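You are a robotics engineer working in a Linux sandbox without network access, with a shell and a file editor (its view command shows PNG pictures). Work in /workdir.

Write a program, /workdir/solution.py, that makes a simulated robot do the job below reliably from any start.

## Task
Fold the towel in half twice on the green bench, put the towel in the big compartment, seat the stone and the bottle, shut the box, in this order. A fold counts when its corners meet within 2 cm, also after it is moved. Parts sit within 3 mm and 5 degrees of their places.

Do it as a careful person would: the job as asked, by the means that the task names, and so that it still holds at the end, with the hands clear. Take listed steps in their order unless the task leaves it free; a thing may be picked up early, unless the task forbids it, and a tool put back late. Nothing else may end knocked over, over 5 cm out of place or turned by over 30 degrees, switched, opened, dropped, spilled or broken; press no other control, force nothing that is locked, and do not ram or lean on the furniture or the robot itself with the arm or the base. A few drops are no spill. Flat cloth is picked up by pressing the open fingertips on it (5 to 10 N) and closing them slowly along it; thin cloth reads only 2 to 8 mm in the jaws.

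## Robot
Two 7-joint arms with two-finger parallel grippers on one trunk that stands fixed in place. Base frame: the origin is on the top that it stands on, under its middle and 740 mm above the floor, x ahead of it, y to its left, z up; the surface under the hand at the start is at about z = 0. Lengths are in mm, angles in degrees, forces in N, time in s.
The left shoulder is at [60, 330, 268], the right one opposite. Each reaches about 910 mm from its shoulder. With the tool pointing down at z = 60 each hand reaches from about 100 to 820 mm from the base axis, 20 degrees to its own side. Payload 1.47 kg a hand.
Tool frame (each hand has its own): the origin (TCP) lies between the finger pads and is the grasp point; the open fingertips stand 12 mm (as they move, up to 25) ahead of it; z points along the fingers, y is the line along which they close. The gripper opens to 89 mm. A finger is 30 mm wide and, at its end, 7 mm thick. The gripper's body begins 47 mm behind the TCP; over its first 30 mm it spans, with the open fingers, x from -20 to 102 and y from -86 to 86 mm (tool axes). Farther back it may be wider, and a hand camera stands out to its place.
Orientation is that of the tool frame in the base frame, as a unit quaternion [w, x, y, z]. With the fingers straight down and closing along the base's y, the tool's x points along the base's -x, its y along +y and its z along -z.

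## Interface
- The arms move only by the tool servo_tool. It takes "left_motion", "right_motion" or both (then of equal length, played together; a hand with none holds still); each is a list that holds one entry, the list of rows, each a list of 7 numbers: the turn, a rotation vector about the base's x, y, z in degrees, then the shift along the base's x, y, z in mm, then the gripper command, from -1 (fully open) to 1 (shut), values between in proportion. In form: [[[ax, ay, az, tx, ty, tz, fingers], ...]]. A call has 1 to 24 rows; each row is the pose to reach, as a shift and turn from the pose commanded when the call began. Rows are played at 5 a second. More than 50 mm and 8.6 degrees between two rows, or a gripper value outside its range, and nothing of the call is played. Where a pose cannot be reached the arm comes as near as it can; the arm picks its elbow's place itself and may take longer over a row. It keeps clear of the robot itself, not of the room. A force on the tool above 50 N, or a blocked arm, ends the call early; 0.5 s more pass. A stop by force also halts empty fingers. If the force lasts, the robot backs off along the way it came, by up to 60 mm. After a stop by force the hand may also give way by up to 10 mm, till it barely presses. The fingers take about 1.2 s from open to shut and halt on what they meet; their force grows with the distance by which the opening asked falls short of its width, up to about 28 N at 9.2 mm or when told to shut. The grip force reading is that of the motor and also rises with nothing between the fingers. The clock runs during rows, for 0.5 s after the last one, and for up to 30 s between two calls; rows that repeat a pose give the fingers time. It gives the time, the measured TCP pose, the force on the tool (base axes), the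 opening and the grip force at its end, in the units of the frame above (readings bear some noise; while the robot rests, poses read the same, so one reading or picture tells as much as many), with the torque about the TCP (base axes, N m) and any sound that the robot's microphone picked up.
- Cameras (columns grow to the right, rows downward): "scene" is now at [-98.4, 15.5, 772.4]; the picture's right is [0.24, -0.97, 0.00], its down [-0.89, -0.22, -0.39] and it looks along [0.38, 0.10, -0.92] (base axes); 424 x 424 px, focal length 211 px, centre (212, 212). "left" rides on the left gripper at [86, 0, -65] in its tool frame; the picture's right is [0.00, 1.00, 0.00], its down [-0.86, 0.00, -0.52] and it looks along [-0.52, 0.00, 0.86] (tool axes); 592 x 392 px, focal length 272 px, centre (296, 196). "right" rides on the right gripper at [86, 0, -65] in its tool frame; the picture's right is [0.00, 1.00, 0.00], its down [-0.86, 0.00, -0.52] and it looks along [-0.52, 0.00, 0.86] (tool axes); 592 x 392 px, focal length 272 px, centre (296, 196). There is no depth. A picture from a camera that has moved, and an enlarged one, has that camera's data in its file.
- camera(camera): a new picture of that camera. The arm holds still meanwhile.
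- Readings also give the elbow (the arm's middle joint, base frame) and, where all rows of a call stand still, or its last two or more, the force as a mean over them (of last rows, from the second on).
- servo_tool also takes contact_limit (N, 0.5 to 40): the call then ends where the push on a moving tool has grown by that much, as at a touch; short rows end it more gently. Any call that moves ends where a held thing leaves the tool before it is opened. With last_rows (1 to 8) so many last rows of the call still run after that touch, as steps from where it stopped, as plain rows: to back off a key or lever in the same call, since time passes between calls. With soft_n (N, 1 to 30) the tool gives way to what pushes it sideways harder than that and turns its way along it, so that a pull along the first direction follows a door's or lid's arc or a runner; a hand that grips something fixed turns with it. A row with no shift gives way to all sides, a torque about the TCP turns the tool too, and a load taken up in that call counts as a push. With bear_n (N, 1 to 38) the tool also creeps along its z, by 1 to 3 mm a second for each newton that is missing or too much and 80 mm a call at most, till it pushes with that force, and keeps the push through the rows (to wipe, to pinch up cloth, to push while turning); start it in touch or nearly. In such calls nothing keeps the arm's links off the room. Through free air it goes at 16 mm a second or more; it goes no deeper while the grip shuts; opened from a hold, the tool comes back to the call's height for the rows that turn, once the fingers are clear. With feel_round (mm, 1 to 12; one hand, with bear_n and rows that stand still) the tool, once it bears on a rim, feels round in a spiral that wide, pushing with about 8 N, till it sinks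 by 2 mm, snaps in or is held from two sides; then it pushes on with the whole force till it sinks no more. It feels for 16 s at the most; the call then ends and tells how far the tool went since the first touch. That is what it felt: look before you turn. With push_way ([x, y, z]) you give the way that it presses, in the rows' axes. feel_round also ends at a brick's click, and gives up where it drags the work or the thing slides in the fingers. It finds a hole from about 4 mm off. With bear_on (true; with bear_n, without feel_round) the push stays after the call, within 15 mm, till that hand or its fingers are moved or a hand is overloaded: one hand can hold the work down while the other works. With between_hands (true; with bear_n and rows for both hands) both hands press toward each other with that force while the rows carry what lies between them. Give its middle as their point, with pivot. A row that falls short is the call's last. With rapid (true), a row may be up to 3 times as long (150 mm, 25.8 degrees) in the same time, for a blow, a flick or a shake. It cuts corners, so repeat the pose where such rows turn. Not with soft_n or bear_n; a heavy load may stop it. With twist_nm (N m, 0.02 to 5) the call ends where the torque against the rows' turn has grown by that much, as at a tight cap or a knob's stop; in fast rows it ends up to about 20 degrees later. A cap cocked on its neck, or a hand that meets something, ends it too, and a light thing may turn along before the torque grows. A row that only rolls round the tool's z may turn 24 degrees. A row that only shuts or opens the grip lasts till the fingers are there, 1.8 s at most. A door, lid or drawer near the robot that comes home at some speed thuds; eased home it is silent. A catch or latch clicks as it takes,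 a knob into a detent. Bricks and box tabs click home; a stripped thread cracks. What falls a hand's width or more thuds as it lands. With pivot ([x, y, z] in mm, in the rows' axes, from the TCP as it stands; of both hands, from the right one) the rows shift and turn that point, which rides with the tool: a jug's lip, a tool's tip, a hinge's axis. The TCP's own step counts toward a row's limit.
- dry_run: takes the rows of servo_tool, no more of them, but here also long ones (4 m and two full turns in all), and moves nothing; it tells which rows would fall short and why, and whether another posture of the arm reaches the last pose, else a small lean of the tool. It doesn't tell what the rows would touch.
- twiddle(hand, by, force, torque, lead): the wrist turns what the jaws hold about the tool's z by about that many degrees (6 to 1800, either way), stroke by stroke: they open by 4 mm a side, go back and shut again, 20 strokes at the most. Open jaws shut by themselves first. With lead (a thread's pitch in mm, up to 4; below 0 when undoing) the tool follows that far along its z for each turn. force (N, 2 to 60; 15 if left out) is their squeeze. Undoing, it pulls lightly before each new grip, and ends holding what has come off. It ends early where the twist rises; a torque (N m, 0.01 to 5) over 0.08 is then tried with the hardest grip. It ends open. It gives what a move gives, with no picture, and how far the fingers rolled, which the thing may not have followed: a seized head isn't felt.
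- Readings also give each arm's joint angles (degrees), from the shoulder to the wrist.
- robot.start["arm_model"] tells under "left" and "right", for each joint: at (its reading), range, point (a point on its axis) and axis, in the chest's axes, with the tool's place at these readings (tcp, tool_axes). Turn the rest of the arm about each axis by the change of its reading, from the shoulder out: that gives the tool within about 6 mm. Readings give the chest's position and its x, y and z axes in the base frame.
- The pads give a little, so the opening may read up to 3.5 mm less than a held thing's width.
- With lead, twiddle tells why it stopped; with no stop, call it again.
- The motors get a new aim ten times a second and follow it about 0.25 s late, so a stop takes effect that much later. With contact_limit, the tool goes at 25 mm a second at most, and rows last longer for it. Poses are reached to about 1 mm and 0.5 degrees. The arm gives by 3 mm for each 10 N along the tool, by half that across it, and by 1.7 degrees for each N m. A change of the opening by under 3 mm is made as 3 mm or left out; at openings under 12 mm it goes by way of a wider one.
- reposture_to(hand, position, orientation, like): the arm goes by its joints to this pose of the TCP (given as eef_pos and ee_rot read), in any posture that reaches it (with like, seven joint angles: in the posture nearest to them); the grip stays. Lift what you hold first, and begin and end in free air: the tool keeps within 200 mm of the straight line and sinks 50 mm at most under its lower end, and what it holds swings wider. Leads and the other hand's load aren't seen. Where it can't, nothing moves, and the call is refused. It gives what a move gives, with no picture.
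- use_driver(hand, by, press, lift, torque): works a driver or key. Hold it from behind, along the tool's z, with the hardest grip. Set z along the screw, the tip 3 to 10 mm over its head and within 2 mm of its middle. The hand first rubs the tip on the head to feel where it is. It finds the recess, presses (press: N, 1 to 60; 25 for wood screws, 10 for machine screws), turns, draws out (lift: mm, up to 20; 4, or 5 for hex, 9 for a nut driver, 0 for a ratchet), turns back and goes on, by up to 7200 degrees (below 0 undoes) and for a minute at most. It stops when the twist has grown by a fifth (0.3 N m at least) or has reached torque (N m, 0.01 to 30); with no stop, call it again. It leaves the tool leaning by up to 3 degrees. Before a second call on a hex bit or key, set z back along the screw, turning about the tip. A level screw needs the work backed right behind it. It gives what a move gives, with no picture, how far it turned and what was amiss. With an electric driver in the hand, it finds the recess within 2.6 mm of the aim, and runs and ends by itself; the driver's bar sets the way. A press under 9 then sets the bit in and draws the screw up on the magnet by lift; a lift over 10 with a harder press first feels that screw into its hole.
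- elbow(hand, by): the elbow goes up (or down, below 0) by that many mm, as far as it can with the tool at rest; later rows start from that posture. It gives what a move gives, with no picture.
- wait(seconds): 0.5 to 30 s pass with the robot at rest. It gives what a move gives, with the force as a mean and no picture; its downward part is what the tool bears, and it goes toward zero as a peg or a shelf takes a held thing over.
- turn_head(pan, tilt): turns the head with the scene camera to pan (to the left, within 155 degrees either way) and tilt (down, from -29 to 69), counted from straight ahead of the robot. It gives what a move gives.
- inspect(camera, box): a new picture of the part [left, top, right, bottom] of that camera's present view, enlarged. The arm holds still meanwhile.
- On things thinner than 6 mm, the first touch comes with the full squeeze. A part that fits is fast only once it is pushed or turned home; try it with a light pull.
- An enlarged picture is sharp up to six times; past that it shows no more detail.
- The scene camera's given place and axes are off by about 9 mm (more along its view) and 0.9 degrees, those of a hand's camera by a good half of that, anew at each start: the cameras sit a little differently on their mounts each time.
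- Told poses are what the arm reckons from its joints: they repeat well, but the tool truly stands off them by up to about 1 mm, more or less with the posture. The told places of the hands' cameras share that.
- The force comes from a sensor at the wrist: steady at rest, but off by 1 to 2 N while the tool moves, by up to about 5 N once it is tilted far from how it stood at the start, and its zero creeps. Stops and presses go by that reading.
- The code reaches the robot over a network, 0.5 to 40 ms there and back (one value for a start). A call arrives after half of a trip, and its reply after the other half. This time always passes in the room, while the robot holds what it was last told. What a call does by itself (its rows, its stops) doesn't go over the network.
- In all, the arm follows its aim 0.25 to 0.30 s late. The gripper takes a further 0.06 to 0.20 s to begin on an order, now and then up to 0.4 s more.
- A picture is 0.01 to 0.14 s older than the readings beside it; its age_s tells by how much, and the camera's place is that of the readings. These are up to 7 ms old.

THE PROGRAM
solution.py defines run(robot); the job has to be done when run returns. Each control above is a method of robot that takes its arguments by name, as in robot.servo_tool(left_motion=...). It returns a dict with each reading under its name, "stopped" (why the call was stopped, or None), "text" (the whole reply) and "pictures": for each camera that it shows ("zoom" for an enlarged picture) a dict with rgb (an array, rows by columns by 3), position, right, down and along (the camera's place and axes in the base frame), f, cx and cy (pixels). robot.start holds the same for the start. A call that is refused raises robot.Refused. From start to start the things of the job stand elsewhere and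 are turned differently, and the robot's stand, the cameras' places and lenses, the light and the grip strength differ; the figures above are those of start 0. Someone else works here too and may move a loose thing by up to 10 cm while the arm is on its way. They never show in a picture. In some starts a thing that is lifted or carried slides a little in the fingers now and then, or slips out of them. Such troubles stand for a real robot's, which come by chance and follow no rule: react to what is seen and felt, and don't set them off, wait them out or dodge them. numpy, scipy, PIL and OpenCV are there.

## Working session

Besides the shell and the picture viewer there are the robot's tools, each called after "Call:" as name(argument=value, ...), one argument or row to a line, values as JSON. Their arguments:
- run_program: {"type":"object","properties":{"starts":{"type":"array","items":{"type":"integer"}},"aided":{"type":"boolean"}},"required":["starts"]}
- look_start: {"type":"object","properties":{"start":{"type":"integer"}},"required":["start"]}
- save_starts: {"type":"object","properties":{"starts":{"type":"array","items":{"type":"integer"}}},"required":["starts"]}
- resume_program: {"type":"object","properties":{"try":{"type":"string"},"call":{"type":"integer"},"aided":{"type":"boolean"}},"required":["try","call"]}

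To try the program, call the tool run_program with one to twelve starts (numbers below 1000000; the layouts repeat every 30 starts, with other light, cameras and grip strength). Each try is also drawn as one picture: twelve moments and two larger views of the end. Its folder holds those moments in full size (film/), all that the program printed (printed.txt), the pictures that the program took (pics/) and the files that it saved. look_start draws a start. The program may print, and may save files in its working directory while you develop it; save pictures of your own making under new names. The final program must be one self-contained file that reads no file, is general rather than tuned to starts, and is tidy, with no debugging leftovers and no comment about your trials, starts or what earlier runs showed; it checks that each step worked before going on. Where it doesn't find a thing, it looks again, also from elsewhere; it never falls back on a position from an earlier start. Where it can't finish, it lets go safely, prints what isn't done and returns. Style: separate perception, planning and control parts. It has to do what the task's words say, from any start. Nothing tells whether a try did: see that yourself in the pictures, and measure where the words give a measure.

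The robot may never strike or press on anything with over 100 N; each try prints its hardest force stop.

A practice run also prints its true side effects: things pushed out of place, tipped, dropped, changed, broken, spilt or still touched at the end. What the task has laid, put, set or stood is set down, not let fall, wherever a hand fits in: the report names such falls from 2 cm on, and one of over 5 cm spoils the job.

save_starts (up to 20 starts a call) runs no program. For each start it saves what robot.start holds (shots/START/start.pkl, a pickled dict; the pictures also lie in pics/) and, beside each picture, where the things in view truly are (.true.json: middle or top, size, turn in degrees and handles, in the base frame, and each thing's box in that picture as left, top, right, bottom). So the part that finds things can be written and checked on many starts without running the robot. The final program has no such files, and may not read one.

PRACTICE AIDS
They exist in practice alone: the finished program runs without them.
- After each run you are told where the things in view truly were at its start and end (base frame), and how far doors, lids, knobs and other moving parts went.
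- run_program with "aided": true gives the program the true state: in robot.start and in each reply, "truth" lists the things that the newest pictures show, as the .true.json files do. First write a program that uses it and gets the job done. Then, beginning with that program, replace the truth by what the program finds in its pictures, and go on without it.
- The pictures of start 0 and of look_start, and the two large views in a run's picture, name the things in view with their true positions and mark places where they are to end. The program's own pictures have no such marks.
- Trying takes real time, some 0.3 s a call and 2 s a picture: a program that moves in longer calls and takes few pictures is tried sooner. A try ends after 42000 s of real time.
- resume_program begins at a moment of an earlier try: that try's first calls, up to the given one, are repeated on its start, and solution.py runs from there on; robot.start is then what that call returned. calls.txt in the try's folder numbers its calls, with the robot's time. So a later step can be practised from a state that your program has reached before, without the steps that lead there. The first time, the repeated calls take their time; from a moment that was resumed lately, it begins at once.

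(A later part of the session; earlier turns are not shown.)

View /workdir/dev/m.png

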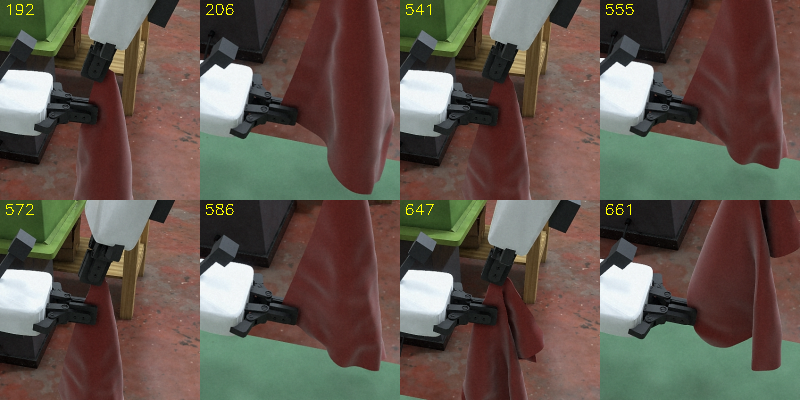

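```bash
cd /workdir/dev; grep -h -B1 "clamp" ../runs/2*_start*/log.txt | awk '/ ran /{r=1;next} /clamp/{if(!r)print $NF; r=0}' | sort -n | uniq -c | tr '\n' ';' | tr -s ' '; echo; cat > t65.py <<'E'
from off import *
import re
rows=[]
for f in sorted(glob.glob('/workdir/runs/2[01]*_start*/log.txt')+glob.glob('/workdir/runs/19*_start*/log.txt')):
    L=open(f).read().split('\n'); D=os.path.dirname(f)
    seen=[(i,int(l[1:].split()[0])) for i,l in enumerate(L) if 'TOWEL seen' in l]
    for (i,c),(j,c2) in zip(seen,seen[1:]):
        co=[l for l in L[i:j] if 'COURSE' in l]
        if not co or 'COURSE spread' not in co[0] or any('TROUBLE' in l for l in L[L.index(co[0]):j]): continue
        m=re.search(r'\) ([\d.]+) \[\[(.*?)\]\] \[(.*?)\]',co[0]); bite=np.array([float(v) for v in m[2].split(',')]); st=np.array([float(v) for v in m[3].split()])
        try:
            K,K2=(np.array([t for t in pickle.load(open(f'{D}/v{x:03d}.pkl','rb'))['truth'] if t['name']=='towel'][0]['own_corners'],float) for x in (c,c2))
        except Exception as e: continue
        nx=[l for l in L[j:] if 'COURSE' in l][:1]
        if not nx: continue
        k=L.index(nx[0]); res=''
        for x in L[k+1:]:
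            if 'TOWEL halved' in x: res=x.split()[-2]
            if 'TOWEL seen' in x: break
        prev=L[i].split('TOWEL seen')[1].split()[0]
        loc=Rect(st[:2],st[2],(0,0)).inward(K2)
        rows.append((np.sort(norm(K[:,:2]-bite[:2]))[0].round(),prev,float(m[1]),D.split('/')[-1],c,c2,'far',np.sort(loc[:,0]).round(),nx[0].split()[3],re.search(r'\) ([\d.]+) ',nx[0])[1],res))
for r in sorted(rows,key=lambda r:(r[1],r[0])): print(*r)
E
python3 t65.py
```

```text
 16 0.0; 1 1.3; 3 1.4; 7 1.5; 34 1.6; 17 1.7; 1 1.8; 16 1.9; 14 2.0; 7 2.1; 3 2.2; 2 2.4; 2 2.5; 1 2.9; 1 3.1; 1 3.6; 1 4.0; 1 10.1;
14.0 flip 4.55 208_start228 1132 1161 far [-25. -10. 202. 228.] spread 123.88 
24.0 flip 4.55 193_start9 752 781 far [-13. 160. 190. 356.] spread 125.0 
25.0 flip 4.55 217_start287 1179 1208 far [-10.  -7. 187. 190.] shift 89.73 
36.0 flip 4.55 193_start3 338 367 far [  5.  31. 128. 178.] spread 110.17 
39.0 flip 4.79 193_start0 420 451 far [ -6. 148. 219. 318.] spread 116.05 
58.0 flip 4.55 215_start259 302 334 far [ 34. 240. 253. 258.] pinch 111.53 
60.0 flip 4.55 217_start287 904 933 far [-28. -14. 231. 247.] shift 88.06 
85.0 flip 4.55 193_start9 463 492 far [  8.  90. 194. 209.] spread 121.25 
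87.0 flip 4.55 215_start259 712 744 far [ 54. 188. 191. 201.] pinch 59.17 12
87.0 flip 4.55 217_start271 533 565 far [ 60. 130. 134. 190.] spread 118.42 
90.0 flip 4.55 215_start254 768 803 far [ 30. 173. 239. 276.] pinch 120.53 12
95.0 flip 4.64 205_start186 642 671 far [ 11. 156. 235. 244.] spread 112.21 
98.0 flip 4.55 197_start2 679 708 far [ 55.  58. 129. 137.] spread 130.17 
115.0 flip 4.55 218_start314 364 439 far [ 45.  96. 218. 240.] pinch 104.13 31
120.0 flip 4.55 208_start221 308 342 far [ 95. 109. 112. 115.] pinch 2.64 13
121.0 flip 4.55 202_start1 712 745 far [ 77. 159. 188. 212.] spread 112.76 
125.0 flip 4.55 193_start2 333 362 far [ 90. 103. 196. 204.] shift 42.9 
128.0 flip 4.55 218_start314 1361 1393 far [110. 128. 207. 231.] pinch 45.08 11
135.0 flip 4.55 218_start314 606 638 far [ 52.  59. 160. 172.] spread 119.54 
136.0 flip 4.55 218_start280 307 377 far [ 47.  60. 179. 181.] spread 125.32 
162.0 flip 4.55 218_start280 867 896 far [ 70. 125. 137. 169.] spread 118.47 
163.0 flip 4.55 215_start242 460 489 far [ 73. 133. 167. 186.] spread 118.62 
166.0 flip 4.55 208_start228 402 438 far [111. 119. 150. 155.] spread 119.76 
62.0 halve 4.55 219_start306 464 493 far [-17. 147. 249. 289.] spread 116.1 
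118.0 halve 4.55 219_start306 227 276 far [ 87. 106. 211. 227.] spread 120.03 
4.0 spread 136.41 219_start306 551 580 far [  3.  75. 216. 310.] spread 137.48 
10.0 spread 123.9 215_start242 132 161 far [ -8.  56. 217. 307.] spread 126.4 
10.0 spread 145.14 219_start306 337 366 far [-11. 151. 179. 303.] pinch 84.75 16
11.0 spread 140.95 205_start197 309 341 far [ 33.  74. 174. 251.] spread 145.02 
11.0 spread 122.01 215_start258 113 155 far [-26. 136. 146. 218.] pinch 30.56 3
11.0 spread 149.04 218_start280 1241 1272 far [ -2.  98. 125. 260.] spread 160.07 
12.0 spread 132.0 215_start259 438 470 far [-33. -26. 124. 243.] spread 138.21 
12.0 spread 144.65 217_start271 288 320 far [ -0. 143. 186. 288.] spread 150.49 
12.0 spread 149.74 218_start314 1099 1132 far [-29. 158. 196. 215.] pinch 139.61 
13.0 spread 160.07 218_start280 1272 1301 far [  5. 115. 134. 271.] spread 153.91 
13.0 spread 143.47 218_start314 862 894 far [ -0.  57. 221. 245.] spread 144.74 
14.0 spread 112.21 205_start186 671 700 far [-23.   3. 194. 234.] spread 131.55 
14.0 spread 130.18 205_start197 242 275 far [  4. 130. 168. 281.] spread 137.0 
14.0 spread 148.51 217_start287 1457 1490 far [ -1.  24. 198. 260.] spread 149.52 
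15.0 spread 114.5 193_start0 565 599 far [-12. 193. 226. 317.] pinch 90.69 21
15.0 spread 117.1 197_start14 325 354 far [ -1. 140. 215. 266.] spread 118.53 
16.0 spread 125.0 193_start9 781 810 far [-20. 148. 191. 375.] spread 110.95 
16.0 spread 123.97 197_start18 204 234 far [-26. -24.  70.  72.] spread 116.64 
16.0 spread 142.08 215_start259 502 531 far [-15. 101. 119. 232.] pinch 99.66 19
16.0 spread 152.3 218_start280 1175 1208 far [  7.  85. 172. 239.] spread 152.62 
16.0 spread 119.81 218_start281 236 266 far [-15. 158. 164. 234.] spread 133.62 
17.0 spread 118.49 193_start0 482 532 far [ -3. 175. 190. 341.] spread 121.75 
18.0 spread 131.19 193_start18 140 169 far [-20.  84. 202. 350.] pinch 11.47 
18.0 spread 133.47 208_start228 498 530 far [-44. 105. 168. 305.] shift 87.33 
18.0 spread 123.88 208_start228 1161 1190 far [-19. 115. 202. 288.] spread 128.7 
19.0 spread 126.24 205_start197 210 242 far [ -5.  31.  95. 143.] spread 130.18 
20.0 spread 121.75 193_start0 532 565 far [-21. 151. 187. 209.] spread 114.5 
20.0 spread 109.89 193_start9 94 123 far [-10.  52. 212. 269.] spread 119.37 
20.0 spread 135.48 205_start186 729 758 far [ -4.  94. 115. 201.] pinch 13.6 22
21.0 spread 134.69 217_start287 1292 1368 far [  7.  75. 118. 203.] spread 137.37 
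21.0 spread 124.15 219_start306 305 337 far [ -1.  40. 128. 249.] spread 145.14 
22.0 spread 113.81 193_start2 618 650 far [ -5.  79. 149. 262.] spread 125.69 
22.0 spread 119.79 219_start318 125 156 far [-34. 188. 221. 318.] pinch 130.91 10
23.0 spread 126.95 217_start287 700 735 far [-17. -16. 145. 252.] pinch 92.2 9
24.0 spread 141.97 215_start242 1085 1116 far [-17. 157. 264. 291.] pinch 135.24 11
24.0 spread 144.74 218_start314 894 926 far [ 74. 125. 129. 181.] pinch 111.53 
25.0 spread 120.83 217_start271 201 230 far [ 28.  49. 194. 241.] spread 132.68 
26.0 spread 131.55 205_start186 700 729 far [ 60. 113. 148. 189.] spread 135.48 
26.0 spread 4.55 217_start272 355 390 far [-22.  55. 115. 143.] spread 133.4 
26.0 spread 133.4 217_start272 390 422 far [-35. 100. 182. 214.] shift 79.67 
26.0 spread 145.64 218_start280 1115 1144 far [ -8. 139. 209. 263.] spread 141.53 
26.0 spread 116.1 219_start306 493 522 far [-38. 146. 162. 328.] spread 127.73 
27.0 spread 140.05 217_start287 1424 1457 far [-32. 127. 235. 290.] spread 148.51 
29.0 spread 120.14 217_start272 203 234 far [-33. 151. 204. 296.] pinch 120.62 
30.0 spread 150.49 217_start271 320 352 far [-26. 163. 233. 252.] pinch 55.61 86
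30.0 spread 121.83 218_start314 670 702 far [-24. -23. 229. 237.] spread 129.99 
31.0 spread 119.76 208_start228 438 469 far [ 42.  47. 198. 244.] spread 127.11 
31.0 spread 139.69 218_start280 1025 1056 far [-22. 107. 227. 266.] spread 147.13 
32.0 spread 118.3 215_start259 408 438 far [-17. 163. 229. 278.] spread 132.0 
32.0 spread 137.93 217_start271 259 288 far [  0. 129. 130. 293.] spread 144.65 
32.0 spread 144.94 218_start280 991 1025 far [-42.  15. 151. 170.] spread 139.69 
33.0 spread 111.51 217_start271 172 201 far [ 23.  48. 208. 219.] spread 120.83 
33.0 spread 144.7 218_start314 830 862 far [  3.  45. 215. 242.] spread 143.47 
34.0 spread 109.71 193_start2 680 712 far [-19. 102. 262. 271.] spread 110.39 
35.0 spread 120.78 197_start18 369 400 far [ 30. 116. 225. 273.] spread 120.08 
35.0 spread 125.82 217_start287 1260 1292 far [  8.  28. 143. 217.] spread 134.69 
35.0 spread 122.47 218_start313 515 571 far [-10. 138. 252. 342.] pinch 92.67 18
36.0 spread 115.66 193_start2 560 589 far [  6.  61. 209. 228.] spread 129.34 
36.0 spread 147.13 218_start280 1056 1085 far [-40.  45. 169. 223.] spread 148.69 
36.0 spread 148.69 218_start280 1085 1115 far [-37.  48. 158. 210.] spread 145.64 
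36.0 spread 141.53 218_start280 1144 1175 far [-38.  76. 193. 219.] spread 152.3 
37.0 spread 126.12 218_start279 108 171 far [-34.  15. 243. 250.] pinch 10.24 12
38.0 spread 118.47 218_start280 896 928 far [-19. 104. 225. 303.] spread 124.89 
38.0 spread 135.44 218_start280 957 991 far [ 12.  55. 159. 215.] spread 144.94 
38.0 spread 119.54 218_start314 638 670 far [-19. -12. 216. 239.] spread 121.83 
39.0 spread 118.53 197_start14 354 386 far [-19. 101. 175. 262.] spread 128.18 
39.0 spread 138.61 218_start314 761 798 far [  5.  51. 210. 213.] spread 140.62 
40.0 spread 125.35 193_start9 550 587 far [-25. 181. 187. 284.] pinch 53.12 21
40.0 spread 138.21 215_start259 470 502 far [-35. 119. 247. 282.] spread 142.08 
40.0 spread 128.45 215_start259 1143 1196 far [ 95. 113. 127. 138.] spread 134.24 
40.0 spread 137.48 219_start306 580 609 far [-44.  70. 126. 263.] pinch 97.18 
41.0 spread 121.19 197_start18 105 134 far [ -6.  98. 119. 292.] spread 119.6 
41.0 spread 116.64 197_start18 234 267 far [-26. -26. 137. 173.] spread 114.53 
41.0 spread 137.37 217_start287 1368 1424 far [-38.  83.  91. 216.] spread 140.05 
41.0 spread 150.77 218_start314 1023 1055 far [ 52. 121. 206. 232.] pinch 113.65 
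42.0 spread 110.35 197_start9 108 141 far [-16. 103. 261. 305.] pinch 59.64 8
43.0 spread 4.55 215_start242 1050 1085 far [  7.  83. 115. 165.] spread 141.97 
44.0 spread 131.57 197_start18 575 622 far [-12. 114. 204. 294.] spread 126.83 
44.0 spread 118.42 217_start271 565 597 far [ 20.  68.  90. 190.] pinch 119.27 10
44.0 spread 152.63 218_start280 1333 1365 far [-35. 135. 180. 280.] pinch 146.01 
45.0 spread 117.16 193_start18 107 140 far [-53.  47. 235. 283.] spread 131.19 
45.0 spread 122.89 197_start18 453 486 far [ 71.  85. 211. 279.] spread 115.48 
45.0 spread 118.62 215_start242 489 518 far [  5.  11. 175. 235.] shift 90.58 
45.0 spread 149.52 217_start287 1490 1522 far [-32. 128. 140. 246.] pinch 113.22 
46.0 spread 116.43 215_start254 289 352 far [ 18.  43. 216. 263.] spread 128.19 
46.0 spread 133.62 218_start281 266 297 far [-25.  95. 208. 246.] spread 137.43 
49.0 spread 123.31 193_start2 743 775 far [ 25.  92. 238. 272.] pinch 98.13 45
49.0 spread 120.08 197_start18 400 453 far [ 12. 144. 219. 252.] spread 122.89 
49.0 spread 132.68 217_start271 230 259 far [-11.  86. 155. 299.] spread 137.93 
51.0 spread 111.99 193_start9 521 550 far [-25. 127. 237. 280.] spread 125.35 
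51.0 spread 145.43 208_start228 765 794 far [-37.  88. 154. 275.] spread 152.42 
52.0 spread 137.43 218_start281 297 331 far [-21.  73. 227. 321.] pinch 27.63 9
53.0 spread 131.64 197_start2 440 473 far [ -3.  21.  86. 102.] spread 131.93 
53.0 spread 130.7 215_start242 939 967 far [-15. 120. 162. 231.] spread 132.58 
53.0 spread 140.62 218_start314 798 830 far [  6.  13. 213. 227.] spread 144.7 
54.0 spread 119.6 197_start18 134 167 far [ 68. 134. 149. 160.] spread 132.37 
55.0 spread 137.0 205_start197 275 309 far [ 18.  68. 227. 257.] spread 140.95 
55.0 spread 145.02 205_start197 341 375 far [-25. 114. 222. 307.] pinch 123.43 16
55.0 spread 153.91 218_start280 1301 1333 far [ 47.  86. 173. 208.] spread 152.63 
56.0 spread 110.39 193_start2 712 743 far [ 31.  87. 207. 265.] spread 123.31 
56.0 spread 110.17 193_start3 367 399 far [-50.  61. 234. 291.] shift 64.26 
57.0 spread 123.68 208_start228 145 178 far [ 56.  56. 206. 230.] pinch 74.76 11
57.0 spread 113.97 217_start284 134 166 far [-11.  79. 247. 289.] pinch 6.36 3
57.0 spread 152.62 218_start280 1208 1241 far [-43. 137. 143. 286.] spread 149.04 
58.0 spread 127.11 208_start228 469 498 far [ 30. 133. 220. 295.] spread 133.47 
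58.0 spread 124.89 218_start280 928 957 far [  5.  87. 220. 276.] spread 135.44 
59.0 spread 152.42 208_start228 794 826 far [ -5. 126. 243. 272.] spread 142.23 
60.0 spread 132.58 215_start242 967 996 far [-13. 104. 196. 211.] pinch 72.76 
60.0 spread 120.03 219_start306 276 305 far [-31. 121. 185. 232.] spread 124.15 
61.0 spread 127.48 193_start9 841 874 far [ -7. 112. 205. 283.] shift 78.4 
62.0 spread 121.25 193_start9 492 521 far [  7. 127. 130. 205.] spread 111.99 
63.0 spread 144.66 215_start254 424 461 far [-16. 108. 154. 258.] pinch 133.66 24
64.0 spread 128.18 197_start14 386 439 far [ 58.  82. 159. 293.] pinch 14.22 11
64.0 spread 112.54 217_start287 1231 1260 far [ 43.  74. 248. 254.] spread 125.82 
65.0 spread 110.53 193_start18 351 384 far [ 39.  50. 230. 230.] pinch 84.15 5
65.0 spread 116.13 208_start228 114 145 far [-25. 187. 187. 280.] spread 123.68 
65.0 spread 126.4 215_start242 161 190 far [ 26.  76. 214. 216.] spread 130.33 
66.0 spread 125.32 218_start280 377 406 far [ 36.  43. 163. 186.] spread 130.11 
67.0 spread 116.05 193_start0 451 482 far [-25. 112. 160. 161.] spread 118.49 
67.0 spread 119.37 193_start9 123 152 far [  7.   7. 247. 249.] spread 111.9 
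67.0 spread 114.53 197_start18 267 299 far [  3.  18.  45. 266.] spread 115.22 
68.0 spread 115.48 197_start18 486 518 far [-10. 110. 228. 310.] spread 130.53 
68.0 spread 121.11 218_start281 204 236 far [ -9. 136. 182. 218.] spread 119.81 
68.0 spread 144.33 218_start314 1154 1186 far [-35.  84. 182. 238.] pinch 66.17 43
69.0 spread 129.34 193_start2 589 618 far [ 50.  69. 219. 230.] spread 113.81 
69.0 spread 130.53 197_start18 518 546 far [ 20. 128. 183. 214.] spread 109.55 
69.0 spread 130.11 208_start228 608 637 far [-22. 141. 213. 314.] pinch 127.03 
69.0 spread 149.61 208_start228 858 895 far [ 22. 155. 156. 205.] pinch 116.68 26
69.0 spread 135.9 215_start254 387 424 far [ 30. 118. 188. 285.] spread 144.66 
70.0 spread 128.19 215_start254 352 387 far [-16.  90. 134. 250.] spread 135.9 
72.0 spread 122.17 205_start197 157 210 far [ 46. 129. 131. 143.] spread 126.24 
72.0 spread 142.23 208_start228 826 858 far [-28. 100. 147. 261.] spread 149.61 
72.0 spread 117.96 217_start287 980 1009 far [-31.  84. 213. 284.] pinch 69.27 72
72.0 spread 127.73 219_start306 522 551 far [ -5. 139. 214. 325.] spread 136.41 
74.0 spread 120.59 193_start18 692 725 far [-13.  15.  27. 223.] pinch 85.6 9
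75.0 spread 130.33 215_start242 190 219 far [ -8.  67. 136. 278.] pinch 74.77 12
75.0 spread 122.73 215_start242 909 939 far [ 54.  73. 222. 238.] spread 130.7 
77.0 spread 120.54 215_start259 1114 1143 far [-35.  99. 181. 232.] spread 128.45 
81.0 spread 109.55 197_start18 546 575 far [ 29.  37. 198. 303.] spread 131.57 
82.0 spread 131.93 197_start2 473 503 far [ 42.  78. 218. 238.] pinch 66.62 42
84.0 spread 125.69 193_start2 650 680 far [ 46.  49. 194. 282.] spread 109.71 
91.0 spread 129.99 218_start314 702 732 far [ 39.  53. 232. 295.] pinch 128.72 
95.0 spread 132.37 197_start18 167 204 far [ 97.  99. 151. 154.] spread 123.97 
95.0 spread 126.83 197_start18 622 651 far [ 45.  58. 185. 278.] spread 119.78 
96.0 spread 110.95 193_start9 810 841 far [ 18.  85. 243. 256.] spread 127.48 
101.0 spread 115.22 197_start18 299 334 far [ -8. 175. 175. 179.] spread 111.24 
104.0 spread 111.24 197_start18 334 369 far [-11.  15.  16. 173.] spread 120.78 
116.0 spread 111.42 197_start14 120 152 far [ 44.  50. 137. 235.] pinch 31.39 
132.0 spread 130.11 218_start280 406 435 far [106. 126. 182. 224.] shift 105.98 
137.0 spread 130.17 197_start2 708 737 far [ 54.  83. 224. 285.] pinch 14.07 
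27.0 stow 8.81 218_start313 923 974 far [ 11. 154. 162. 351.] pinch 8.3 20
69.0 stow 53.71 218_start313 486 515 far [ 41. 195. 207. 240.] spread 122.47 
78.0 stow 4.55 215_start242 876 909 far [  6.  52. 254. 264.] spread 122.73 
78.0 stow 56.73 219_start343 548 578 far [-10. 218. 225. 245.] pinch 112.64 12
84.0 stow 4.55 218_start280 677 715 far [-87. 105. 214. 243.] pinch 11.0 38
94.0 stow 4.55 197_start2 404 440 far [17. 41. 70. 83.] spread 131.64 
95.0 stow 4.55 205_start190 348 379 far [ 13. 174. 194. 272.] pinch 106.13 12
97.0 stow 4.55 205_start186 404 434 far [-29. 122. 157. 268.] pinch 74.55 25
108.0 stow 5.16 197_start1 385 454 far [ 63. 171. 188. 190.] pinch 61.44 11
109.0 stow 4.55 208_start219 404 453 far [ 72. 108. 144. 145.] pinch 58.17 7
113.0 stow 4.92 215_start259 1062 1114 far [ 56. 149. 164. 214.] spread 120.54 
122.0 stow 8.44 218_start313 1335 1365 far [ 59.  80. 111. 127.] pinch 68.61 5
123.0 stow 4.55 193_start18 658 692 far [ 60. 186. 189. 196.] spread 120.59 
124.0 stow 4.55 208_start219 744 776 far [ 35. 160. 166. 223.] pinch 65.89 9
11.0 top 122.64 218_start279 76 108 far [-17. -14. 163. 243.] spread 126.12 
13.0 top 114.93 215_start254 52 171 far [-17. 121. 188. 285.] pinch 10.3 
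14.0 top 114.28 217_start284 50 134 far [ -3.  -0. 215. 222.] spread 113.97 
16.0 top 114.63 218_start314 55 159 far [  2.  64. 209. 221.] pinch 14.09 21
20.0 top 118.24 205_start181 157 187 far [ 18.  65. 126. 221.] pinch 77.29 4
22.0 top 124.0 217_start271 140 172 far [ -9. 119. 165. 186.] spread 111.51 
25.0 top 119.94 208_start219 72 112 far [-13.  49. 235. 307.] pinch 13.15 6
26.0 top 116.47 217_start287 595 627 far [-15. 176. 244. 267.] pinch 102.1 
32.0 top 132.84 197_start9 68 108 far [-16.  98. 231. 309.] spread 110.35 
35.0 top 132.82 193_start9 63 94 far [-33. 198. 256. 344.] spread 109.89 
39.0 top 126.84 197_start14 52 120 far [-32. 187. 204. 296.] spread 111.42 
42.0 top 127.32 193_start14 50 379 far [-24. 155. 228. 241.] pinch 21.63 10
48.0 top 132.98 193_start18 54 107 far [ -8. 132. 167. 309.] spread 117.16 
49.0 top 132.66 197_start18 53 105 far [ -8. 167. 203. 304.] spread 121.19 
51.0 top 116.43 205_start197 125 157 far [  9.  58. 243. 250.] spread 122.17 
51.0 top 119.94 215_start242 56 132 far [ 68. 159. 206. 236.] spread 123.9 
52.0 top 118.0 217_start272 50 122 far [ 75. 171. 182. 222.] pinch 111.12 
65.0 top 118.96 205_start182 51 121 far [ 68. 164. 230. 313.] pinch 10.78 8
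72.0 top 123.15 215_start258 53 113 far [ 37.  95. 187. 251.] spread 122.01 
73.0 top 123.33 208_start228 59 114 far [ 83.  98. 166. 218.] spread 116.13 
94.0 top 121.57 219_start318 65 125 far [ 40.  47. 174. 252.] spread 119.79 
```

```bash
cd /workdir; sed -n 1,185p src/g_strokes.py
```

```text
# ======================================================================================
# Planning: handling the towel
#
# Every step with the towel is a stroke. A pinch takes it up by a hem near a corner. In the
# air the other hand takes that corner by its faces, and the first one runs down the hem to
# the next corner. Held so, the towel is halved at a station on the bench. For the second
# fold, the flip, one end is slid out over the bench's edge, scooped up there by its faces and
# laid on the other end. The stow scoops up all four layers in the same way and takes them to
# the box. A spread draws the towel out when no corner lies free or a fold is spoilt; a shift
# slides it under pressed fingertips. The frame of a bite faces the way the jaws close, into
# the cloth. The frame of a folded towel lies at its tips and faces from the hem that is to be
# scooped into the cloth; a berth is such a frame at the bench's edge. A jaw's state is its
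# frame, then its height and its tilt.
# ======================================================================================

BITE_DEPTH, CORNER_ROOM = 15.0, 70.0
OVERHANG, SCOOP_DEPTH, SCOOP_TILT = 31.0, 26.0, 46.0
# (back, down) of the rear fingertip: in under the drooping hem, then out and up along the arc of the hem's end.
SCOOP_WAYS = {"flip": ((40, 20), (26, 44), (0, 47), (0, 36), (8.5, 24), (9, 15), (5, 7), (0, 0)),
              "stow": ((40, 20), (26, 34), (14, 44), (-1, 46), (6, 36), (8.5, 24), (8, 15), (0, 0))}
PINCH_ROOM, PINCH_INSET, FLAP_LENGTH, CORNER_DEPTH = 50.0, 3.0, 30.0, 20.0
HALF_SIDE, HOLDER_GRIP = TOWEL_SIDE / 2, (16.0, 19.5)
SIGHTING = 4  # the point on the way of a halving from which the hands look at the corners on the bench
TILTS = (0.0, 20.0, -20.0, 40.0, -40.0)
HOLDER_LEAN, RUNNER_LEAN, BANK, FLAP_SLANT = 50.0, 10.0, 40.0, 23.0


@dataclass(frozen=True)
class Jaw:
    """A hand at the towel with its camera to the left (side 1) or right (-1), and its wrist leaning to the other side.

    Its height is that of the lower corner of its fingertips.
    """
    hand: str
    side: int
    lean: float = 0.0

    @property
    def reversed(self):
        """The same hand, for frames that face the other way."""
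        return replace(self, side=-self.side)

    def pose(self, state, opening=3.0):
        upright = tool_axes(state[..., 2] - 90 * self.side, 0.0, self.side * state[..., 4])
        axes, raised = upright @ turn(1, self.lean), 15 * np.sin(np.radians(self.lean))
        return Pose(at_height(state[..., :2], state[..., 3]) - raised * upright[..., 2] - tip_length(opening) * axes[..., 2], axes)


@dataclass(frozen=True)
class Rub:
    """How the fingertips go from a `first` to a `last` opening while they press on the cloth.

    The jaw goes ahead by the part `drift` of that change, and its rear finger stands lower by `heel`.
    """
    first: float
    last: float
    drift: float
    heel: float
    force: float

    @property
    def openings(self):
        return np.r_[[self.first] * 3, np.linspace(self.first, self.last, 11), self.last]

    def state(self, frames, opening, height=4.0):
        tilt = np.degrees(np.arctan2(self.heel, max(opening + 7, 15)))
        return np.array([(*frame, height, tilt) for frame in placed(frames, self.drift * abs(opening - self.first))])


RUBS = {"spread": Rub(42.0, 0.0, 0.2, 1.2, 8.0), "pinch": Rub(42.0, 0.0, 0.2, 0.3, 8.0), "shift": Rub(58.0, 58.0, 0.0, 0.0, 7.5)}
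PAT = Rub(0.0, 0.0, 0.0, -3.2, 3.0)


@dataclass(frozen=True)
class Stroke:
    """`kind` is "pinch", "halve", "flip", "stow", "spread" or "shift".

    The jaws hold at `offsets` to the left of the station, or for a pinch to the left of the hem.
    """
    kind: str
    offsets: tuple
    width: float
    length: float = TOWEL_SIDE

    @property
    def side(self):
        return 1 if sum(self.offsets) >= 0 else -1

    @property
    def scooped(self):
        return self.kind in ("flip", "stow")

    @property
    def opening(self):
        return FULL_OPENING if self.scooped else RUBS[self.kind].first

    @property
    def way(self):
        """(along, height) of the jaws at the station."""
        if self.kind == "spread":
            return (self.length, 400.0), (self.length - 215.0, 115.0), (0.0, 7.0)
        if self.kind == "halve":
            return (-60.0, 380.0), (-60.0, 298.0), (75.0, 245.0), (225.0, 115.0), (160.0, 120.0), (100.0, 98.0), (46.0, 45.0), (14.0, 12.0)
        if self.kind == "flip":
            angles = np.linspace(0, np.pi, 17)[1:]
            return tuple(zip(SCOOP_DEPTH + (self.length - 2 * SCOOP_DEPTH - 2) * (1 - np.cos(angles)) / 2, 12 + 96 * np.sin(angles) ** 1.3))
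        return (165.0, 196.0), (162.0, 128.0), (115.0, 104.0), (70.0, 68.0), (38.0, 34.0), (28.0, 16.0)

    @property
    def lifts(self):
        """(along, aside, height) by which a bite is lifted for the towel to hang."""
        if self.kind == "pinch":
            return (20.0, 30.0 * self.side, 130.0), (50.0, 70.0 * self.side, 250.0), (60.0, 80.0 * self.side, 400.0)
        return (20.0, 0.0, 160.0), (45.0, 0.0, 300.0)

    @property
    def release(self):
        """How wide the jaws open to let go, how far they go back meanwhile, and how far in all before they rise."""
        return {"flip": (30.0, 12.0, -24.0), "stow": (22.0, 3.0, 24.0), "halve": (14.0, 0.0, 22.0), "spread": (58.0, 29.0, 29.0)}[self.kind]

    @property
    def sheet(self):
        """The part of the bench that the cloth sweeps in the station's frame, or that a folded towel covers in its own."""
        if self.scooped:
            return Rect(np.array([self.length, self.side * self.width]) / 2, 0.0, (self.length, self.width))
        first, last = (-25.0, self.length - 10) if self.kind == "spread" else (-25.0, 185.0)
        return Rect(np.array([(first + last) / 2, 0.0]), 0.0, (last - first, self.width))

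    @property
    def stances(self):
        leans = (0.0,) if self.kind == "pinch" else (0.0, 24.0)
        return [(Jaw(hand, side, lean),) for lean in leans for hand in HANDS for side in (1, -1)]

    @property
    def tilts(self):
        """A scooping jaw's tilts at the bench's edge and at the end of its flip or its lift, the best first."""
        return [(first, last) for first in (SCOOP_TILT, 35.0) for last in ((-40.0, -20.0, 0.0) if self.kind == "flip" else (0.0, 30.0))]

    def scoop_keys(self, first, last):
        """(along, height, tilt) from a berth, from where the jaw has shut to the end of the flip or the lift."""
        keys = [(SCOOP_DEPTH, 8.0), *(self.way if self.kind == "flip" else ((35.0, 60.0), (75.0, 130.0), (120.0, 215.0)))]
        return [(*key, np.interp(part, (0.1, 0.8), (first, last))) for key, part in zip(keys, np.linspace(0, 1, len(keys)))]

    def frames(self, stations, along):
        return [placed(stations, along, offset) for offset in self.offsets]

    def state(self, station, along, height, tilt=0.0):
        return np.array([(*frame, height, tilt) for frame in self.frames(station, along)])

    def middle(self, station):
        """Where the middle of the towel comes to lie."""
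        return placed(station, *self.sheet.centre + (self.length / 4 * (self.kind == "flip"), 0.0))[:2]

    def handle(self, frames):
        """Where a folded towel that lies at these frames is pressed to slide it."""
        return placed(frames, OVERHANG + 56.0, self.sheet.centre[1])

    def tips(self, station):
        """Frames at which the towel's free corners come to lie, facing into the cloth."""
        if self.kind == "halve":
            return [placed(station, 0.0, end * HALF_SIDE, -45 * end) for end in (1, -1)]
        return [placed(station, self.length, 0.0, 135 * self.side) if self.kind == "flip" else placed(station, 0.0, 0.0, 45 * self.side)]

    def next_holds(self, frames):
        """The holds that the towel may offer once this stroke has laid it at these stations."""
        if self.kind == "halve":
            return [Hold(FLIPS[end], [placed(frames, 0.0, end * HALF_SIDE, -90 * end)]) for end in FLIPS]
        if self.kind == "flip":
            return stowing_holds(*self.tips(frames))
        return pinching_holds(placed(frames, self.length - 30, 0.0, 180.0))


@dataclass
class Hold:
    """The frames of the bites for a stroke, or that of the folded towel for a scoop, and a cost for how little it promises."""
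    stroke: Stroke
    bites: list
    cost: float = 0.0

    def moved(self, origin, goals):
        return replace(self, bites=[moved(bite, origin, goals) for bite in self.bites])
```

```bash
cd /workdir; sed -n 333,504p src/g_strokes.py | grep -v '^\s*$' | cut -c1-170; sed -n 568,660p src/g_strokes.py | grep -v '^\s*$'
```

```text
def poise(stance, frames, height, tilts, room, opening=3.0, enough=25.0):
    """Tilts each jaw at its frames so as to give its arm enough room. Returns the states, the margins and the windings.
    A winding counts the full turns by which a wrist differs from its jaw's facing; it cannot change on the way.
    """
    frames = np.array(frames)
    states = np.concatenate([frames, np.broadcast_to([height, 0.0], frames.shape[:2] + (2,))], -1)
    joints, margins = np.full(frames.shape[:2] + (7,), np.nan), np.full(frames.shape[:2], -99.0)
    for (index, jaw), tilt in itertools.product(enumerate(stance), tilts):
        tight = np.flatnonzero((margins[index] < enough) & (margins[:index] > 0).all(0))
        trial = upright_posture(jaw.hand, jaw.pose(np.c_[states[index, tight, :4], np.full(len(tight), tilt)], opening))
        tight, trial = tight[np.isfinite(trial[:, 0])], trial[np.isfinite(trial[:, 0])]
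        margin = arm_margin(jaw.hand, trial, room, opening)
        better = margin > margins[index, tight] + 4
        states[index, tight[better], 4] = tilt
        joints[index, tight[better]], margins[index, tight[better]] = trial[better], margin[better]
    margin = np.minimum(margins.min(0), pair_margin({jaw.hand: postures for jaw, postures in zip(stance, joints)}))
    return states, margin, windings(stance, states, joints)
def windings(stance, states, joints):
    turns = [(posture[..., 0] - posture[..., 6] - state[..., 2] + 90 * jaw.side + 180) / 360
             for jaw, state, posture in zip(stance, states, joints)]
    return np.nan_to_num(np.round(turns)).astype(int)
def tightness(margin):
    """The cost of working with so little room."""
    return np.where(margin > 0, 100 / (np.clip(margin, 0, 40) + 4), np.inf)
def glide(states, step):
    """Closely spaced states of the jaws through the given ones; two jaws turn about their middle."""
    rows = []
    for start, goal in zip(states, states[1:]):
        turned = (goal - start)[:, 2].mean()
        middles = start[:, :2].mean(0), goal[:, :2].mean(0)
        spokes = start[:, :2] - middles[0], (goal[:, :2] - middles[1]) @ turn(2, turned)[:2, :2]
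        length = norm((goal - start)[:, [0, 1, 3]].mean(0)) + abs(np.radians(turned)) * norm(spokes).max() + norm(spokes[1] - spokes[0]).max()
        for part in np.linspace(0, 1, int(max(length / step, norm((goal - start)[:, [2, 4]]).max() / 7)) + 2)[1:]:
            state = start + (goal - start) * part
            state[:, :2] = state[:, :2].mean(0) + (spokes[0] + (spokes[1] - spokes[0]) * part) @ turn(2, -turned * part)[:2, :2]
            rows.append(state)
    return np.array(rows)
def way_margin(stance, joints, states, room, opening=3.0):
    """The least margin of the arms as they follow the jaws through these states."""
    if np.isnan(list(joints.values())).any():
        return -99.0
    rows = glide(states, 45.0)
    postures = {jaw.hand: follow(jaw.hand, joints[jaw.hand], jaw.pose(rows[:, index], opening)) for index, jaw in enumerate(stance)}
    return min([pair_margin(postures).min()] + [arm_margin(hand, postures[hand], room, opening).min() for hand in postures])
def postures_at(stance, state):
    return {jaw.hand: upright_posture(jaw.hand, jaw.pose(own)) for jaw, own in zip(stance, state)}
@dataclass
class Course:
    """A planned stroke: the jaws' states from the bite till they hang at the station, and from there till they let go.
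    A pinch ends at a `meeting` of the hands and a shift may end at a berth; the course `sequel` goes on from there.
    """
    stroke: Stroke
    stance: tuple
    station: np.ndarray
    carry: list
    lay: list
    cost: float
    meeting: Meeting = None
    sequel: "Course" = None
    def sweeps(self, towel, points):
        """How far points lie from the part of the bench that the towel and the jaws pass over."""
        def jaw_at(state, opening):
            return self.stance[0].pose(state[0], opening).outward(gripper_points(opening))[:36, :2]
        sheet, ring = [placed(self.station, *corner)[:2] for corner in self.stroke.sheet.corners()], direction(np.arange(0, 360, 45))
        spots = [jaw_at(self.carry[0], 56.0)]
        if self.stroke.kind == "flip":
            spots += [sheet, jaw_at(self.lay[-1], FULL_OPENING), self.stroke.tips(self.station)[0][:2] + 50 * ring]
        elif self.stroke.kind == "stow":
            spots.append(self.carry[2][0, :2] + 90 * ring)
        elif self.stroke is SHIFT:
            frames = np.r_[self.carry[0], glide(self.carry + self.lay, 40.0)[:, 0]][:, :3]
            spots += [moved(at_height(point, 0.0), frames[0], frames)[:, :2] for point in towel.outline[::20]]
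        elif self.stroke is SPREAD:
            spots += [towel.outline, self.carry[-2][0, :2] + 45 * ring, sheet]
        else:
            spots = [*spots, towel.outline, self.meeting.top[:2] + 40 * ring] if self.meeting else [sheet]
        hull = cv2.approxPolyDP(cv2.convexHull(np.concatenate(spots).astype(np.float32)), 2.0, True)[:, 0]
        gaps = reduce(np.maximum, ((points - start) @ left_of(unit(start - end)) for start, end in zip(hull, np.roll(hull, -1, 0))))
        return np.minimum(gaps, self.sequel.sweeps(towel, points)) if self.sequel else gaps
    def leeway(self, towel, name, points):
        """How much farther than need be each set of a thing's points lies from the way of the towel and the jaws."""
        return self.sweeps(towel, points).min(-1) - LEEWAY[name] / (1 if self.stroke.kind in ("spread", "pinch") else 4)
    @property
    def ends_at_berth(self):
        return self.stroke is SHIFT and self.sequel is not None
    @property
    def brink(self):
        """The frame on the bench's edge at which a scoop is made."""
        return placed(self.carry[0][0], OVERHANG - SCOOP_DEPTH)
    def fitted_to(self, brink):
        """This shift and the scoop after it, for a bench whose edge turns out to lie at the frame `brink`."""
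        def fitted(states):
            return [np.r_[moved(state[0], scoop.brink, brink), state[0, 3:]][None] for state in states]
        scoop = self.sequel
        sequel = replace(scoop, carry=fitted(scoop.carry[:3]) + scoop.carry[3:])
        if scoop.stroke.kind == "flip":
            sequel = replace(scoop, station=moved(scoop.station, scoop.brink, brink), carry=fitted(scoop.carry), lay=fitted(scoop.lay))
        return replace(self, station=moved(self.station, scoop.brink, brink), lay=fitted(self.lay), sequel=sequel)
def spanned(state, span):
    """The state of two jaws with them that far apart."""
    middle = state[:, :2].mean(0)
    return np.c_[middle + unit(state[:, :2] - middle) * span / 2, state[:, 2:]]
def halving_states(course, station, grips):
    """The jaws' states on the way of a halving, for fingertips that hold at (depth, inset) from their corners."""
    states = []
    for key, planned, slope in zip(HALVE.way, [course.carry[-1], *course.lay], (90, 90, 100, 135, 95, 55, 25, 0)):
        keys = [key + (depth - 12.0) * direction(-slope) for depth, _ in grips]
        states.append(np.array([(*placed(station, along, side * (HALF_SIDE - inset)), height, own[4])
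                                for (along, height), (_, inset), side, own in zip(keys, grips, (1, -1), planned)]))
    return states
def compartment_of(box):
    return replace(COMPARTMENT, centre=box.pose.outward(at_height(COMPARTMENT.centre, 0.0))[:2], yaw=box.yaw)
class StrokePlanner:
    """Finds for a hold the hands and the station from which the later strokes can be made too."""
    SHIFTING, RUNS, HANDLE_TURNS = 16.0, np.arange(0.0, 441.0, 40.0), (90.0, 0.0, 45.0, -45.0)
    def __init__(self, room, box, edges):
        room = room.without("towel", *SEATS)
        self.box, self.compartment, self.room = box.prism, compartment_of(box), room.with_open_box()
        self.grid = Grid(room.bench.centre, np.ptp(room.bench.corners(), axis=0) / 2 + 60, 8.0)
        self.clearance = room.clearance(self.grid.points)
        self.edges = edges[self._lane(edges, np.arange(30, 211, 30)).min(0) > 0]
        self.frames, self.stations, self.meetings, self.berths = {}, {}, {}, {}
        self.in_the_way = {"stone": 5.0, "bottle": 10.0, "lid": 10.0}
    def shun(self, name):
        """Makes courses that have a thing in their way cost more. Returns whether that may still change the choice."""
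        self.in_the_way[name] = min(5 * self.in_the_way[name], 300.0)
        return self.in_the_way[name] < 300.0
    def _lane(self, edges, depths):
        """The room beside a folded towel that lies these depths in from the edges."""
        return np.array([np.min([self.grid.read(self.clearance, placed(edges, depth, aside), -99.0) for aside in (-78, -26, 26, 78)], axis=0)
                         for depth in depths])
    @cached_property
    def pushing(self):
        """For each of the runs and each edge: the cost of sliding a folded towel that far straight out to it."""
        handles = np.concatenate([placed(self.edges, 56.0 + run) for run in self.RUNS])
        costs = [self._passing(stance, [(handles + [0, 0, turned], 0.0, 0.0, SHIFT.opening)]).reshape(len(self.RUNS), -1)
                 for stance, turned in itertools.product(SHIFT.stances, self.HANDLE_TURNS[:2])]
        return np.maximum.accumulate(costs, 1).min(0) + tightness(2 * np.minimum.accumulate(self._lane(self.edges, 40.0 + self.RUNS)))
    def _workable(self, stroke, stance):
        """The stations at which a stance can make a stroke, their costs and the hands' difference in winding."""
        if stroke not in self.frames:
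            self.frames[stroke] = self._free_frames(stroke)
        if (stroke, stance) not in self.stations:
            (frames, margins, onward), first = self.frames[stroke], None
            for key in ((stroke.way[-1][0] - stroke.release[1], 45.0), *stroke.way[::-1]):
                _, margin, winding = self._poise_at(stroke, stance, frames, key)
                first = winding if first is None else first
                keep = (margin > 0) & (winding == first).all(0)
                frames, margins, onward, first = frames[keep], np.minimum(margins, margin)[keep], onward[keep], first[:, keep]
            if stroke.kind == "stow" and len(frames):
                ways = np.moveaxis([self._poise_at(stroke, stance, frames, key)[0] for key in stroke.way], 2, 0)
                margins = np.minimum(margins, [way_margin(stance, postures_at(stance, way[0]), way, self.room) - 3 for way in ways])
                onward = self.feeling(*stance, frames, stroke.side).clip(max=20.0)
            self.stations[stroke, stance] = frames, tightness(margins) + onward, first[0] - first[-1]
        return self.stations[stroke, stance]
    def _poise_at(self, stroke, stance, frames, key):
        along, height = key
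        tilts, opening = (TILTS, 3.0) if height > 50 else ({"spread": TILTS[:3], "halve": (20.0, 5.0), "stow": (0.0, -5.0, 15.0, -15.0)}[stroke.kind], 30.0)
        if stroke is HALVE and key == HALVE.way[SIGHTING]:
            tilts = TILTS[::2]
        enough = 9.0 if stroke.kind == "stow" and height < 50 else 25.0
        return poise(stance, stroke.frames(frames, along), height, tilts, self.room, opening, enough)
    def _passing(self, stance, keys):
        """What it costs a hand to pass one (frames, height, tilt, opening) after another."""
        _, margins, turns = zip(*(poise(stance, [frames], height, [tilt], self.room, opening) for frames, height, tilt, opening in keys))
        return tightness(np.min(margins, axis=0) * (np.ptp(turns, axis=0)[0] == 0)) + stance[0].lean / 8
    def _taking(self, hold, stance):
        """For holds with arrays of frames: the jaws' first states, and what it costs a stance to make the stroke."""
        stroke = hold.stroke
        bitten, margin, winding = poise(stance, hold.bites, 0.0, TILTS[:1], self.room, stroke.opening + 6)
        states = [bitten]
        for *place, height in stroke.lifts:
            lifted, good = bitten.copy(), margin > 0
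            lifted[:, good], high, high_winding = poise(stance, [placed(hold.bites[0][good], *place)], height, TILTS, self.room)
            margin[good] = np.where((high_winding == winding[:, good]).all(0), np.minimum(margin[good], high), 0.0)
            states.append(lifted)
        laying = 0.0 if stroke.kind == "pinch" else self._workable(stroke, stance)[1].min(initial=np.inf)
        return states, tightness(margin) + laying + 2 * stance[0].lean
    def _crowding(self, points, loose, share=1.0):
        """The cost of the loose things that lie in the way of each set of points."""
        return sum(self.in_the_way[name] * (prism.distance(points).min(-1, initial=999) < share * LEEWAY[name]) for name, prism in loose.items())
    def _docking(self, hold, loose):
        """For a scoop's hold with an array of frames: the cost of each way by each berth, and whether one slide gets there."""
        berths, _, costs = self._berths(hold.stroke)
        offsets, inwards = hold.bites[0][:, None] - berths, direction(berths[:, 2])
        run, aside, turned = (offsets[..., :2] * inwards).sum(-1), np.abs((offsets[..., :2] * left_of(inwards)).sum(-1)), np.abs(wrap(offsets[..., 2]))
        pushing = self.pushing[np.searchsorted(self.RUNS[:-1], run), np.arange(len(berths))]
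        lined_up = (turned < 16) & (aside < 16) & (run < self.RUNS[-1]) & np.isfinite(pushing)
        ways = np.where(lined_up, pushing + run / 60, self.pushing[5] + 3 * self.SHIFTING + np.hypot(run - 200, aside) / 20) + turned / 12
        lanes = np.concatenate([self._sheets(hold.stroke, placed(berths, ahead)) for ahead in (0.0, 90.0)], -2)
        return ways + costs.min(0) + 2 * self._crowding(lanes, loose, 0.3), lined_up
    def _costs(self, hold, loose=None):
        """For holds with arrays of frames: the cost of the stroke in the best stance."""
        if hold.stroke.scooped:
            return self._docking(hold, loose or {})[0].min(1, initial=np.inf)
        return np.min([self._taking(hold, stance)[1] for stance in hold.stroke.stances], axis=0)
    def onward(self, stroke, stance, carry, joints, loose, dread=1.0):
        """The best course for jaws that start from these postures and first pass the states `carry`, or None.
        `dread` weighs the cost of having loose things in the way.
        """
        frames, costs, twists = self._workable(stroke, stance)
        winding, sheets = windings(stance, carry[0], [joints[jaw.hand] for jaw in stance]), self._sheets(stroke, frames)
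        costs = np.where(twists == winding[0] - winding[-1], costs + norm(frames[:, :2] - carry[0][0, :2]) / 150, np.inf)
        costs += dread * self._crowding(sheets, loose)
        for _ in range(12):
            if not np.isfinite(costs).any():
                break
            best = costs.argmin()
            keys = [self._poise_at(stroke, stance, frames[best:best + 1], key) for key in stroke.way]
            unwind = 360.0 * (keys[0][2][0, 0] - winding[0])
            lay = [states[:, 0] + [0, 0, unwind, 0, 0] for states, _, _ in keys]
            middle = glide([carry[-1], lay[0]], 10.0)
            middle = middle[len(middle) // 2]
            middle[:, 3] = lay[0][:, 3]
            leaving = np.c_[placed(lay[-1], -stroke.release[1]), lay[-1][:, 3:] + [60.0, 0]]
            for pull in (0.0, 0.3, 0.6):
                via = middle + np.r_[pull * ((420.0, 0.0) - middle[:, :2].mean(0)), 0, 0, 0]
                if way_margin(stance, joints, [*carry, via, *lay, leaving], self.room) > 0:
                    return Course(stroke, stance, frames[best] + [0, 0, unwind], [*carry, via, lay[0]], lay[1:], costs[best])
            costs[(norm(frames[:, :2] - frames[best, :2]) < 40) & (np.abs(wrap(frames[:, 2] - frames[best, 2])) < 20)] = np.inf
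        return None
    def halving(self, meeting, loose):
```

```bash
cd /workdir/dev; python3 - <<'E'
from ed import *
sub('i_unfurl','arms.width(hand) < 2.3','arms.width(hand) < 2.6')
E
cd ..; python3 dev/build.py; grep -n "SPREAD\|\"spread\"" src/*.py | cut -c1-150; sed -n 660,712p src/g_strokes.py | grep -A14 "def spreading"; cd dev; cat > t66.py <<'E'
from lay import *
import time
Stroke.way0=Stroke.way
Stroke.way=property(lambda s: ((s.length,400.),(s.length/2,203.),(0.,7.)) if s.kind=='spread' else s.way0)
Stroke.nh0=Stroke.next_holds
Stroke.next_holds=lambda s,f: pinching_holds(placed(f,330,0.,180.)) if s.kind=='spread' else s.nh0(f)
for n,f in layouts().items():
    room,things=room_of(f); d=pickle.load(open('/workdir/runs/'+f,'rb')); p=StrokePlanner(room,things['box'],d['edges']); out=[]
    for L in (325.,480.,560.):
        s=Stroke('spread',(0.,),HALF_SIDE if L<400 else 120.,L)
        out.append(' '.join(f"{min(p._workable(s,st)[1].min(initial=999) for st in s.stances[:4] if st[0].hand==h):.0f}" for h in HANDS))
    print(n,' | '.join(out),end=' ;  ',flush=True)
E
timeout 550 python3 t66.py
```

```text
src/g_strokes.py:72:RUBS = {"spread": Rub(42.0, 0.0, 0.2, 1.2, 8.0), "pinch": Rub(42.0, 0.0, 0.2, 0.3, 8.0), "shift": Rub(58.0, 58.0, 0.0, 0.0, 7.5)}
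src/g_strokes.py:78:    """`kind` is "pinch", "halve", "flip", "stow", "spread" or "shift".
src/g_strokes.py:102:        if self.kind == "spread":
src/g_strokes.py:121:        return {"flip": (30.0, 12.0, -24.0), "stow": (22.0, 3.0, 24.0), "halve": (14.0, 0.0, 22.0), "spread": (58.0, 29.0, 29.0)}
src/g_strokes.py:128:        first, last = (-25.0, self.length - 10) if self.kind == "spread" else (-25.0, 185.0)
src/g_strokes.py:186:HALVE, SPREAD = Stroke("halve", (126.0, -126.0), TOWEL_SIDE), Stroke("spread", (0.0,), HALF_SIDE, 325.0)
src/g_strokes.py:277:    return [Hold(SPREAD, [np.r_[point, facing]], cost) for point in points for facing in range(0, 360, 45)]
src/g_strokes.py:290:    holds = [Hold(SPREAD, [bite(index)], spreading - 12 * hem(index)) for index in range(0, len(towel.outline), 30)]
src/g_strokes.py:298:            holds.append(Hold(SPREAD, [bite(index)], spreading - 20 * corner.merit - 10 * hem(index)))
src/g_strokes.py:421:        elif self.stroke is SPREAD:
src/g_strokes.py:431:        return self.sweeps(towel, points).min(-1) - LEEWAY[name] / (1 if self.stroke.kind in ("spread", "pinch") else 4)
src/g_strokes.py:588:        tilts, opening = (TILTS, 3.0) if height > 50 else ({"spread": TILTS[:3], "halve": (20.0, 5.0), "stow": (0.0, -5.0, 15.0, 
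src/g_strokes.py:671:            if arm_margin(hand, joints[hand], self.room, 3.0) > 0 and (course := self.onward(SPREAD, stance, [state], joints, loo
src/j_folder.py:79:        self.spreads_made = self.spreads_made + 1 if stroke is SPREAD else 0
src/j_folder.py:198:        self._release(SPREAD)
src/j_folder.py:199:        self._laid(SPREAD, course.station)
src/j_folder.py:384:                {"pinch": self._unfurl, "flip": self._flip, "stow": self._stow, "spread": self._spread}[course.stroke.kind](course
    def spreading(self, hand, top, loose):
        """A course that lays down a towel which hangs from a hand near `top`, or None."""
        stance = (Jaw(hand, SIDES[hand]),)
        for facing, tilt in itertools.product((180.0, 135.0, 225.0), (20.0, 0.0, 40.0, -20.0)):
            state = np.array([[*top[:2], facing, 420.0, tilt]])
            joints = postures_at(stance, state)
            if arm_margin(hand, joints[hand], self.room, 3.0) > 0 and (course := self.onward(SPREAD, stance, [state], joints, loose, dread=20.0)):
                return course
        return None

    def _course(self, hold, stance, carry, loose):
        joints = postures_at(stance, carry[0])
        if hold.stroke.kind == "pinch":
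            meeting = self._meeting(hold.stroke, *stance)
            sequel = way_margin(stance, joints, carry, self.room) > 0 and self.halving(meeting, loose)
0 2 2 | 2 3 | 2 4 ;  1 2 2 | 2 2 | 2 2 ;  2 2 2 | 5 3 | 6 4 ;  3 3 2 | 8 3 | 999 3 ;  4 2 2 | 3 2 | 4 3 ;  5 2 2 | 2 2 | 2 2 ;  6 3 2 | 6 2 | 8 2 ;  7 2 2 | 2 2 | 2 2 ;  8 3 2 | 5 2 | 5 3 ;  9 2 2 | 6 3 | 999 4 ;  10 2 2 | 6 3 | 999 3 ;  11 2 2 | 2 2 | 2 2 ;  12 2 2 | 4 2 | 3 3 ;  13 2 2 | 2 2 | 2 2 ;  14 2 2 | 2 2 | 2 2 ;  15 3 2 | 7 2 | 999 3 ;  16 6 2 | 8 3 | 999 4 ;  17 2 2 | 2 3 | 2 3 ;  18 2 2 | 7 2 | 999 2 ;  19 2 2 | 2 2 | 2 2 ;  20 4 2 | 8 3 | 41 5 ;  21 2 2 | 2 2 | 2 2 ;  22 6 2 | 999 4 | 999 7 ;  23 3 2 | 7 3 | 999 4 ;  24 2 2 | 2 2 | 2 2 ;  25 2 2 | 6 3 | 999 4 ;  26 2 2 | 5 2 | 7 2 ;  27 2 2 | 6 3 | 999 6 ;  28 2 2 | 2 2 | 2 2 ;  29 2 2 | 2 2 | 2 2 ;  
```

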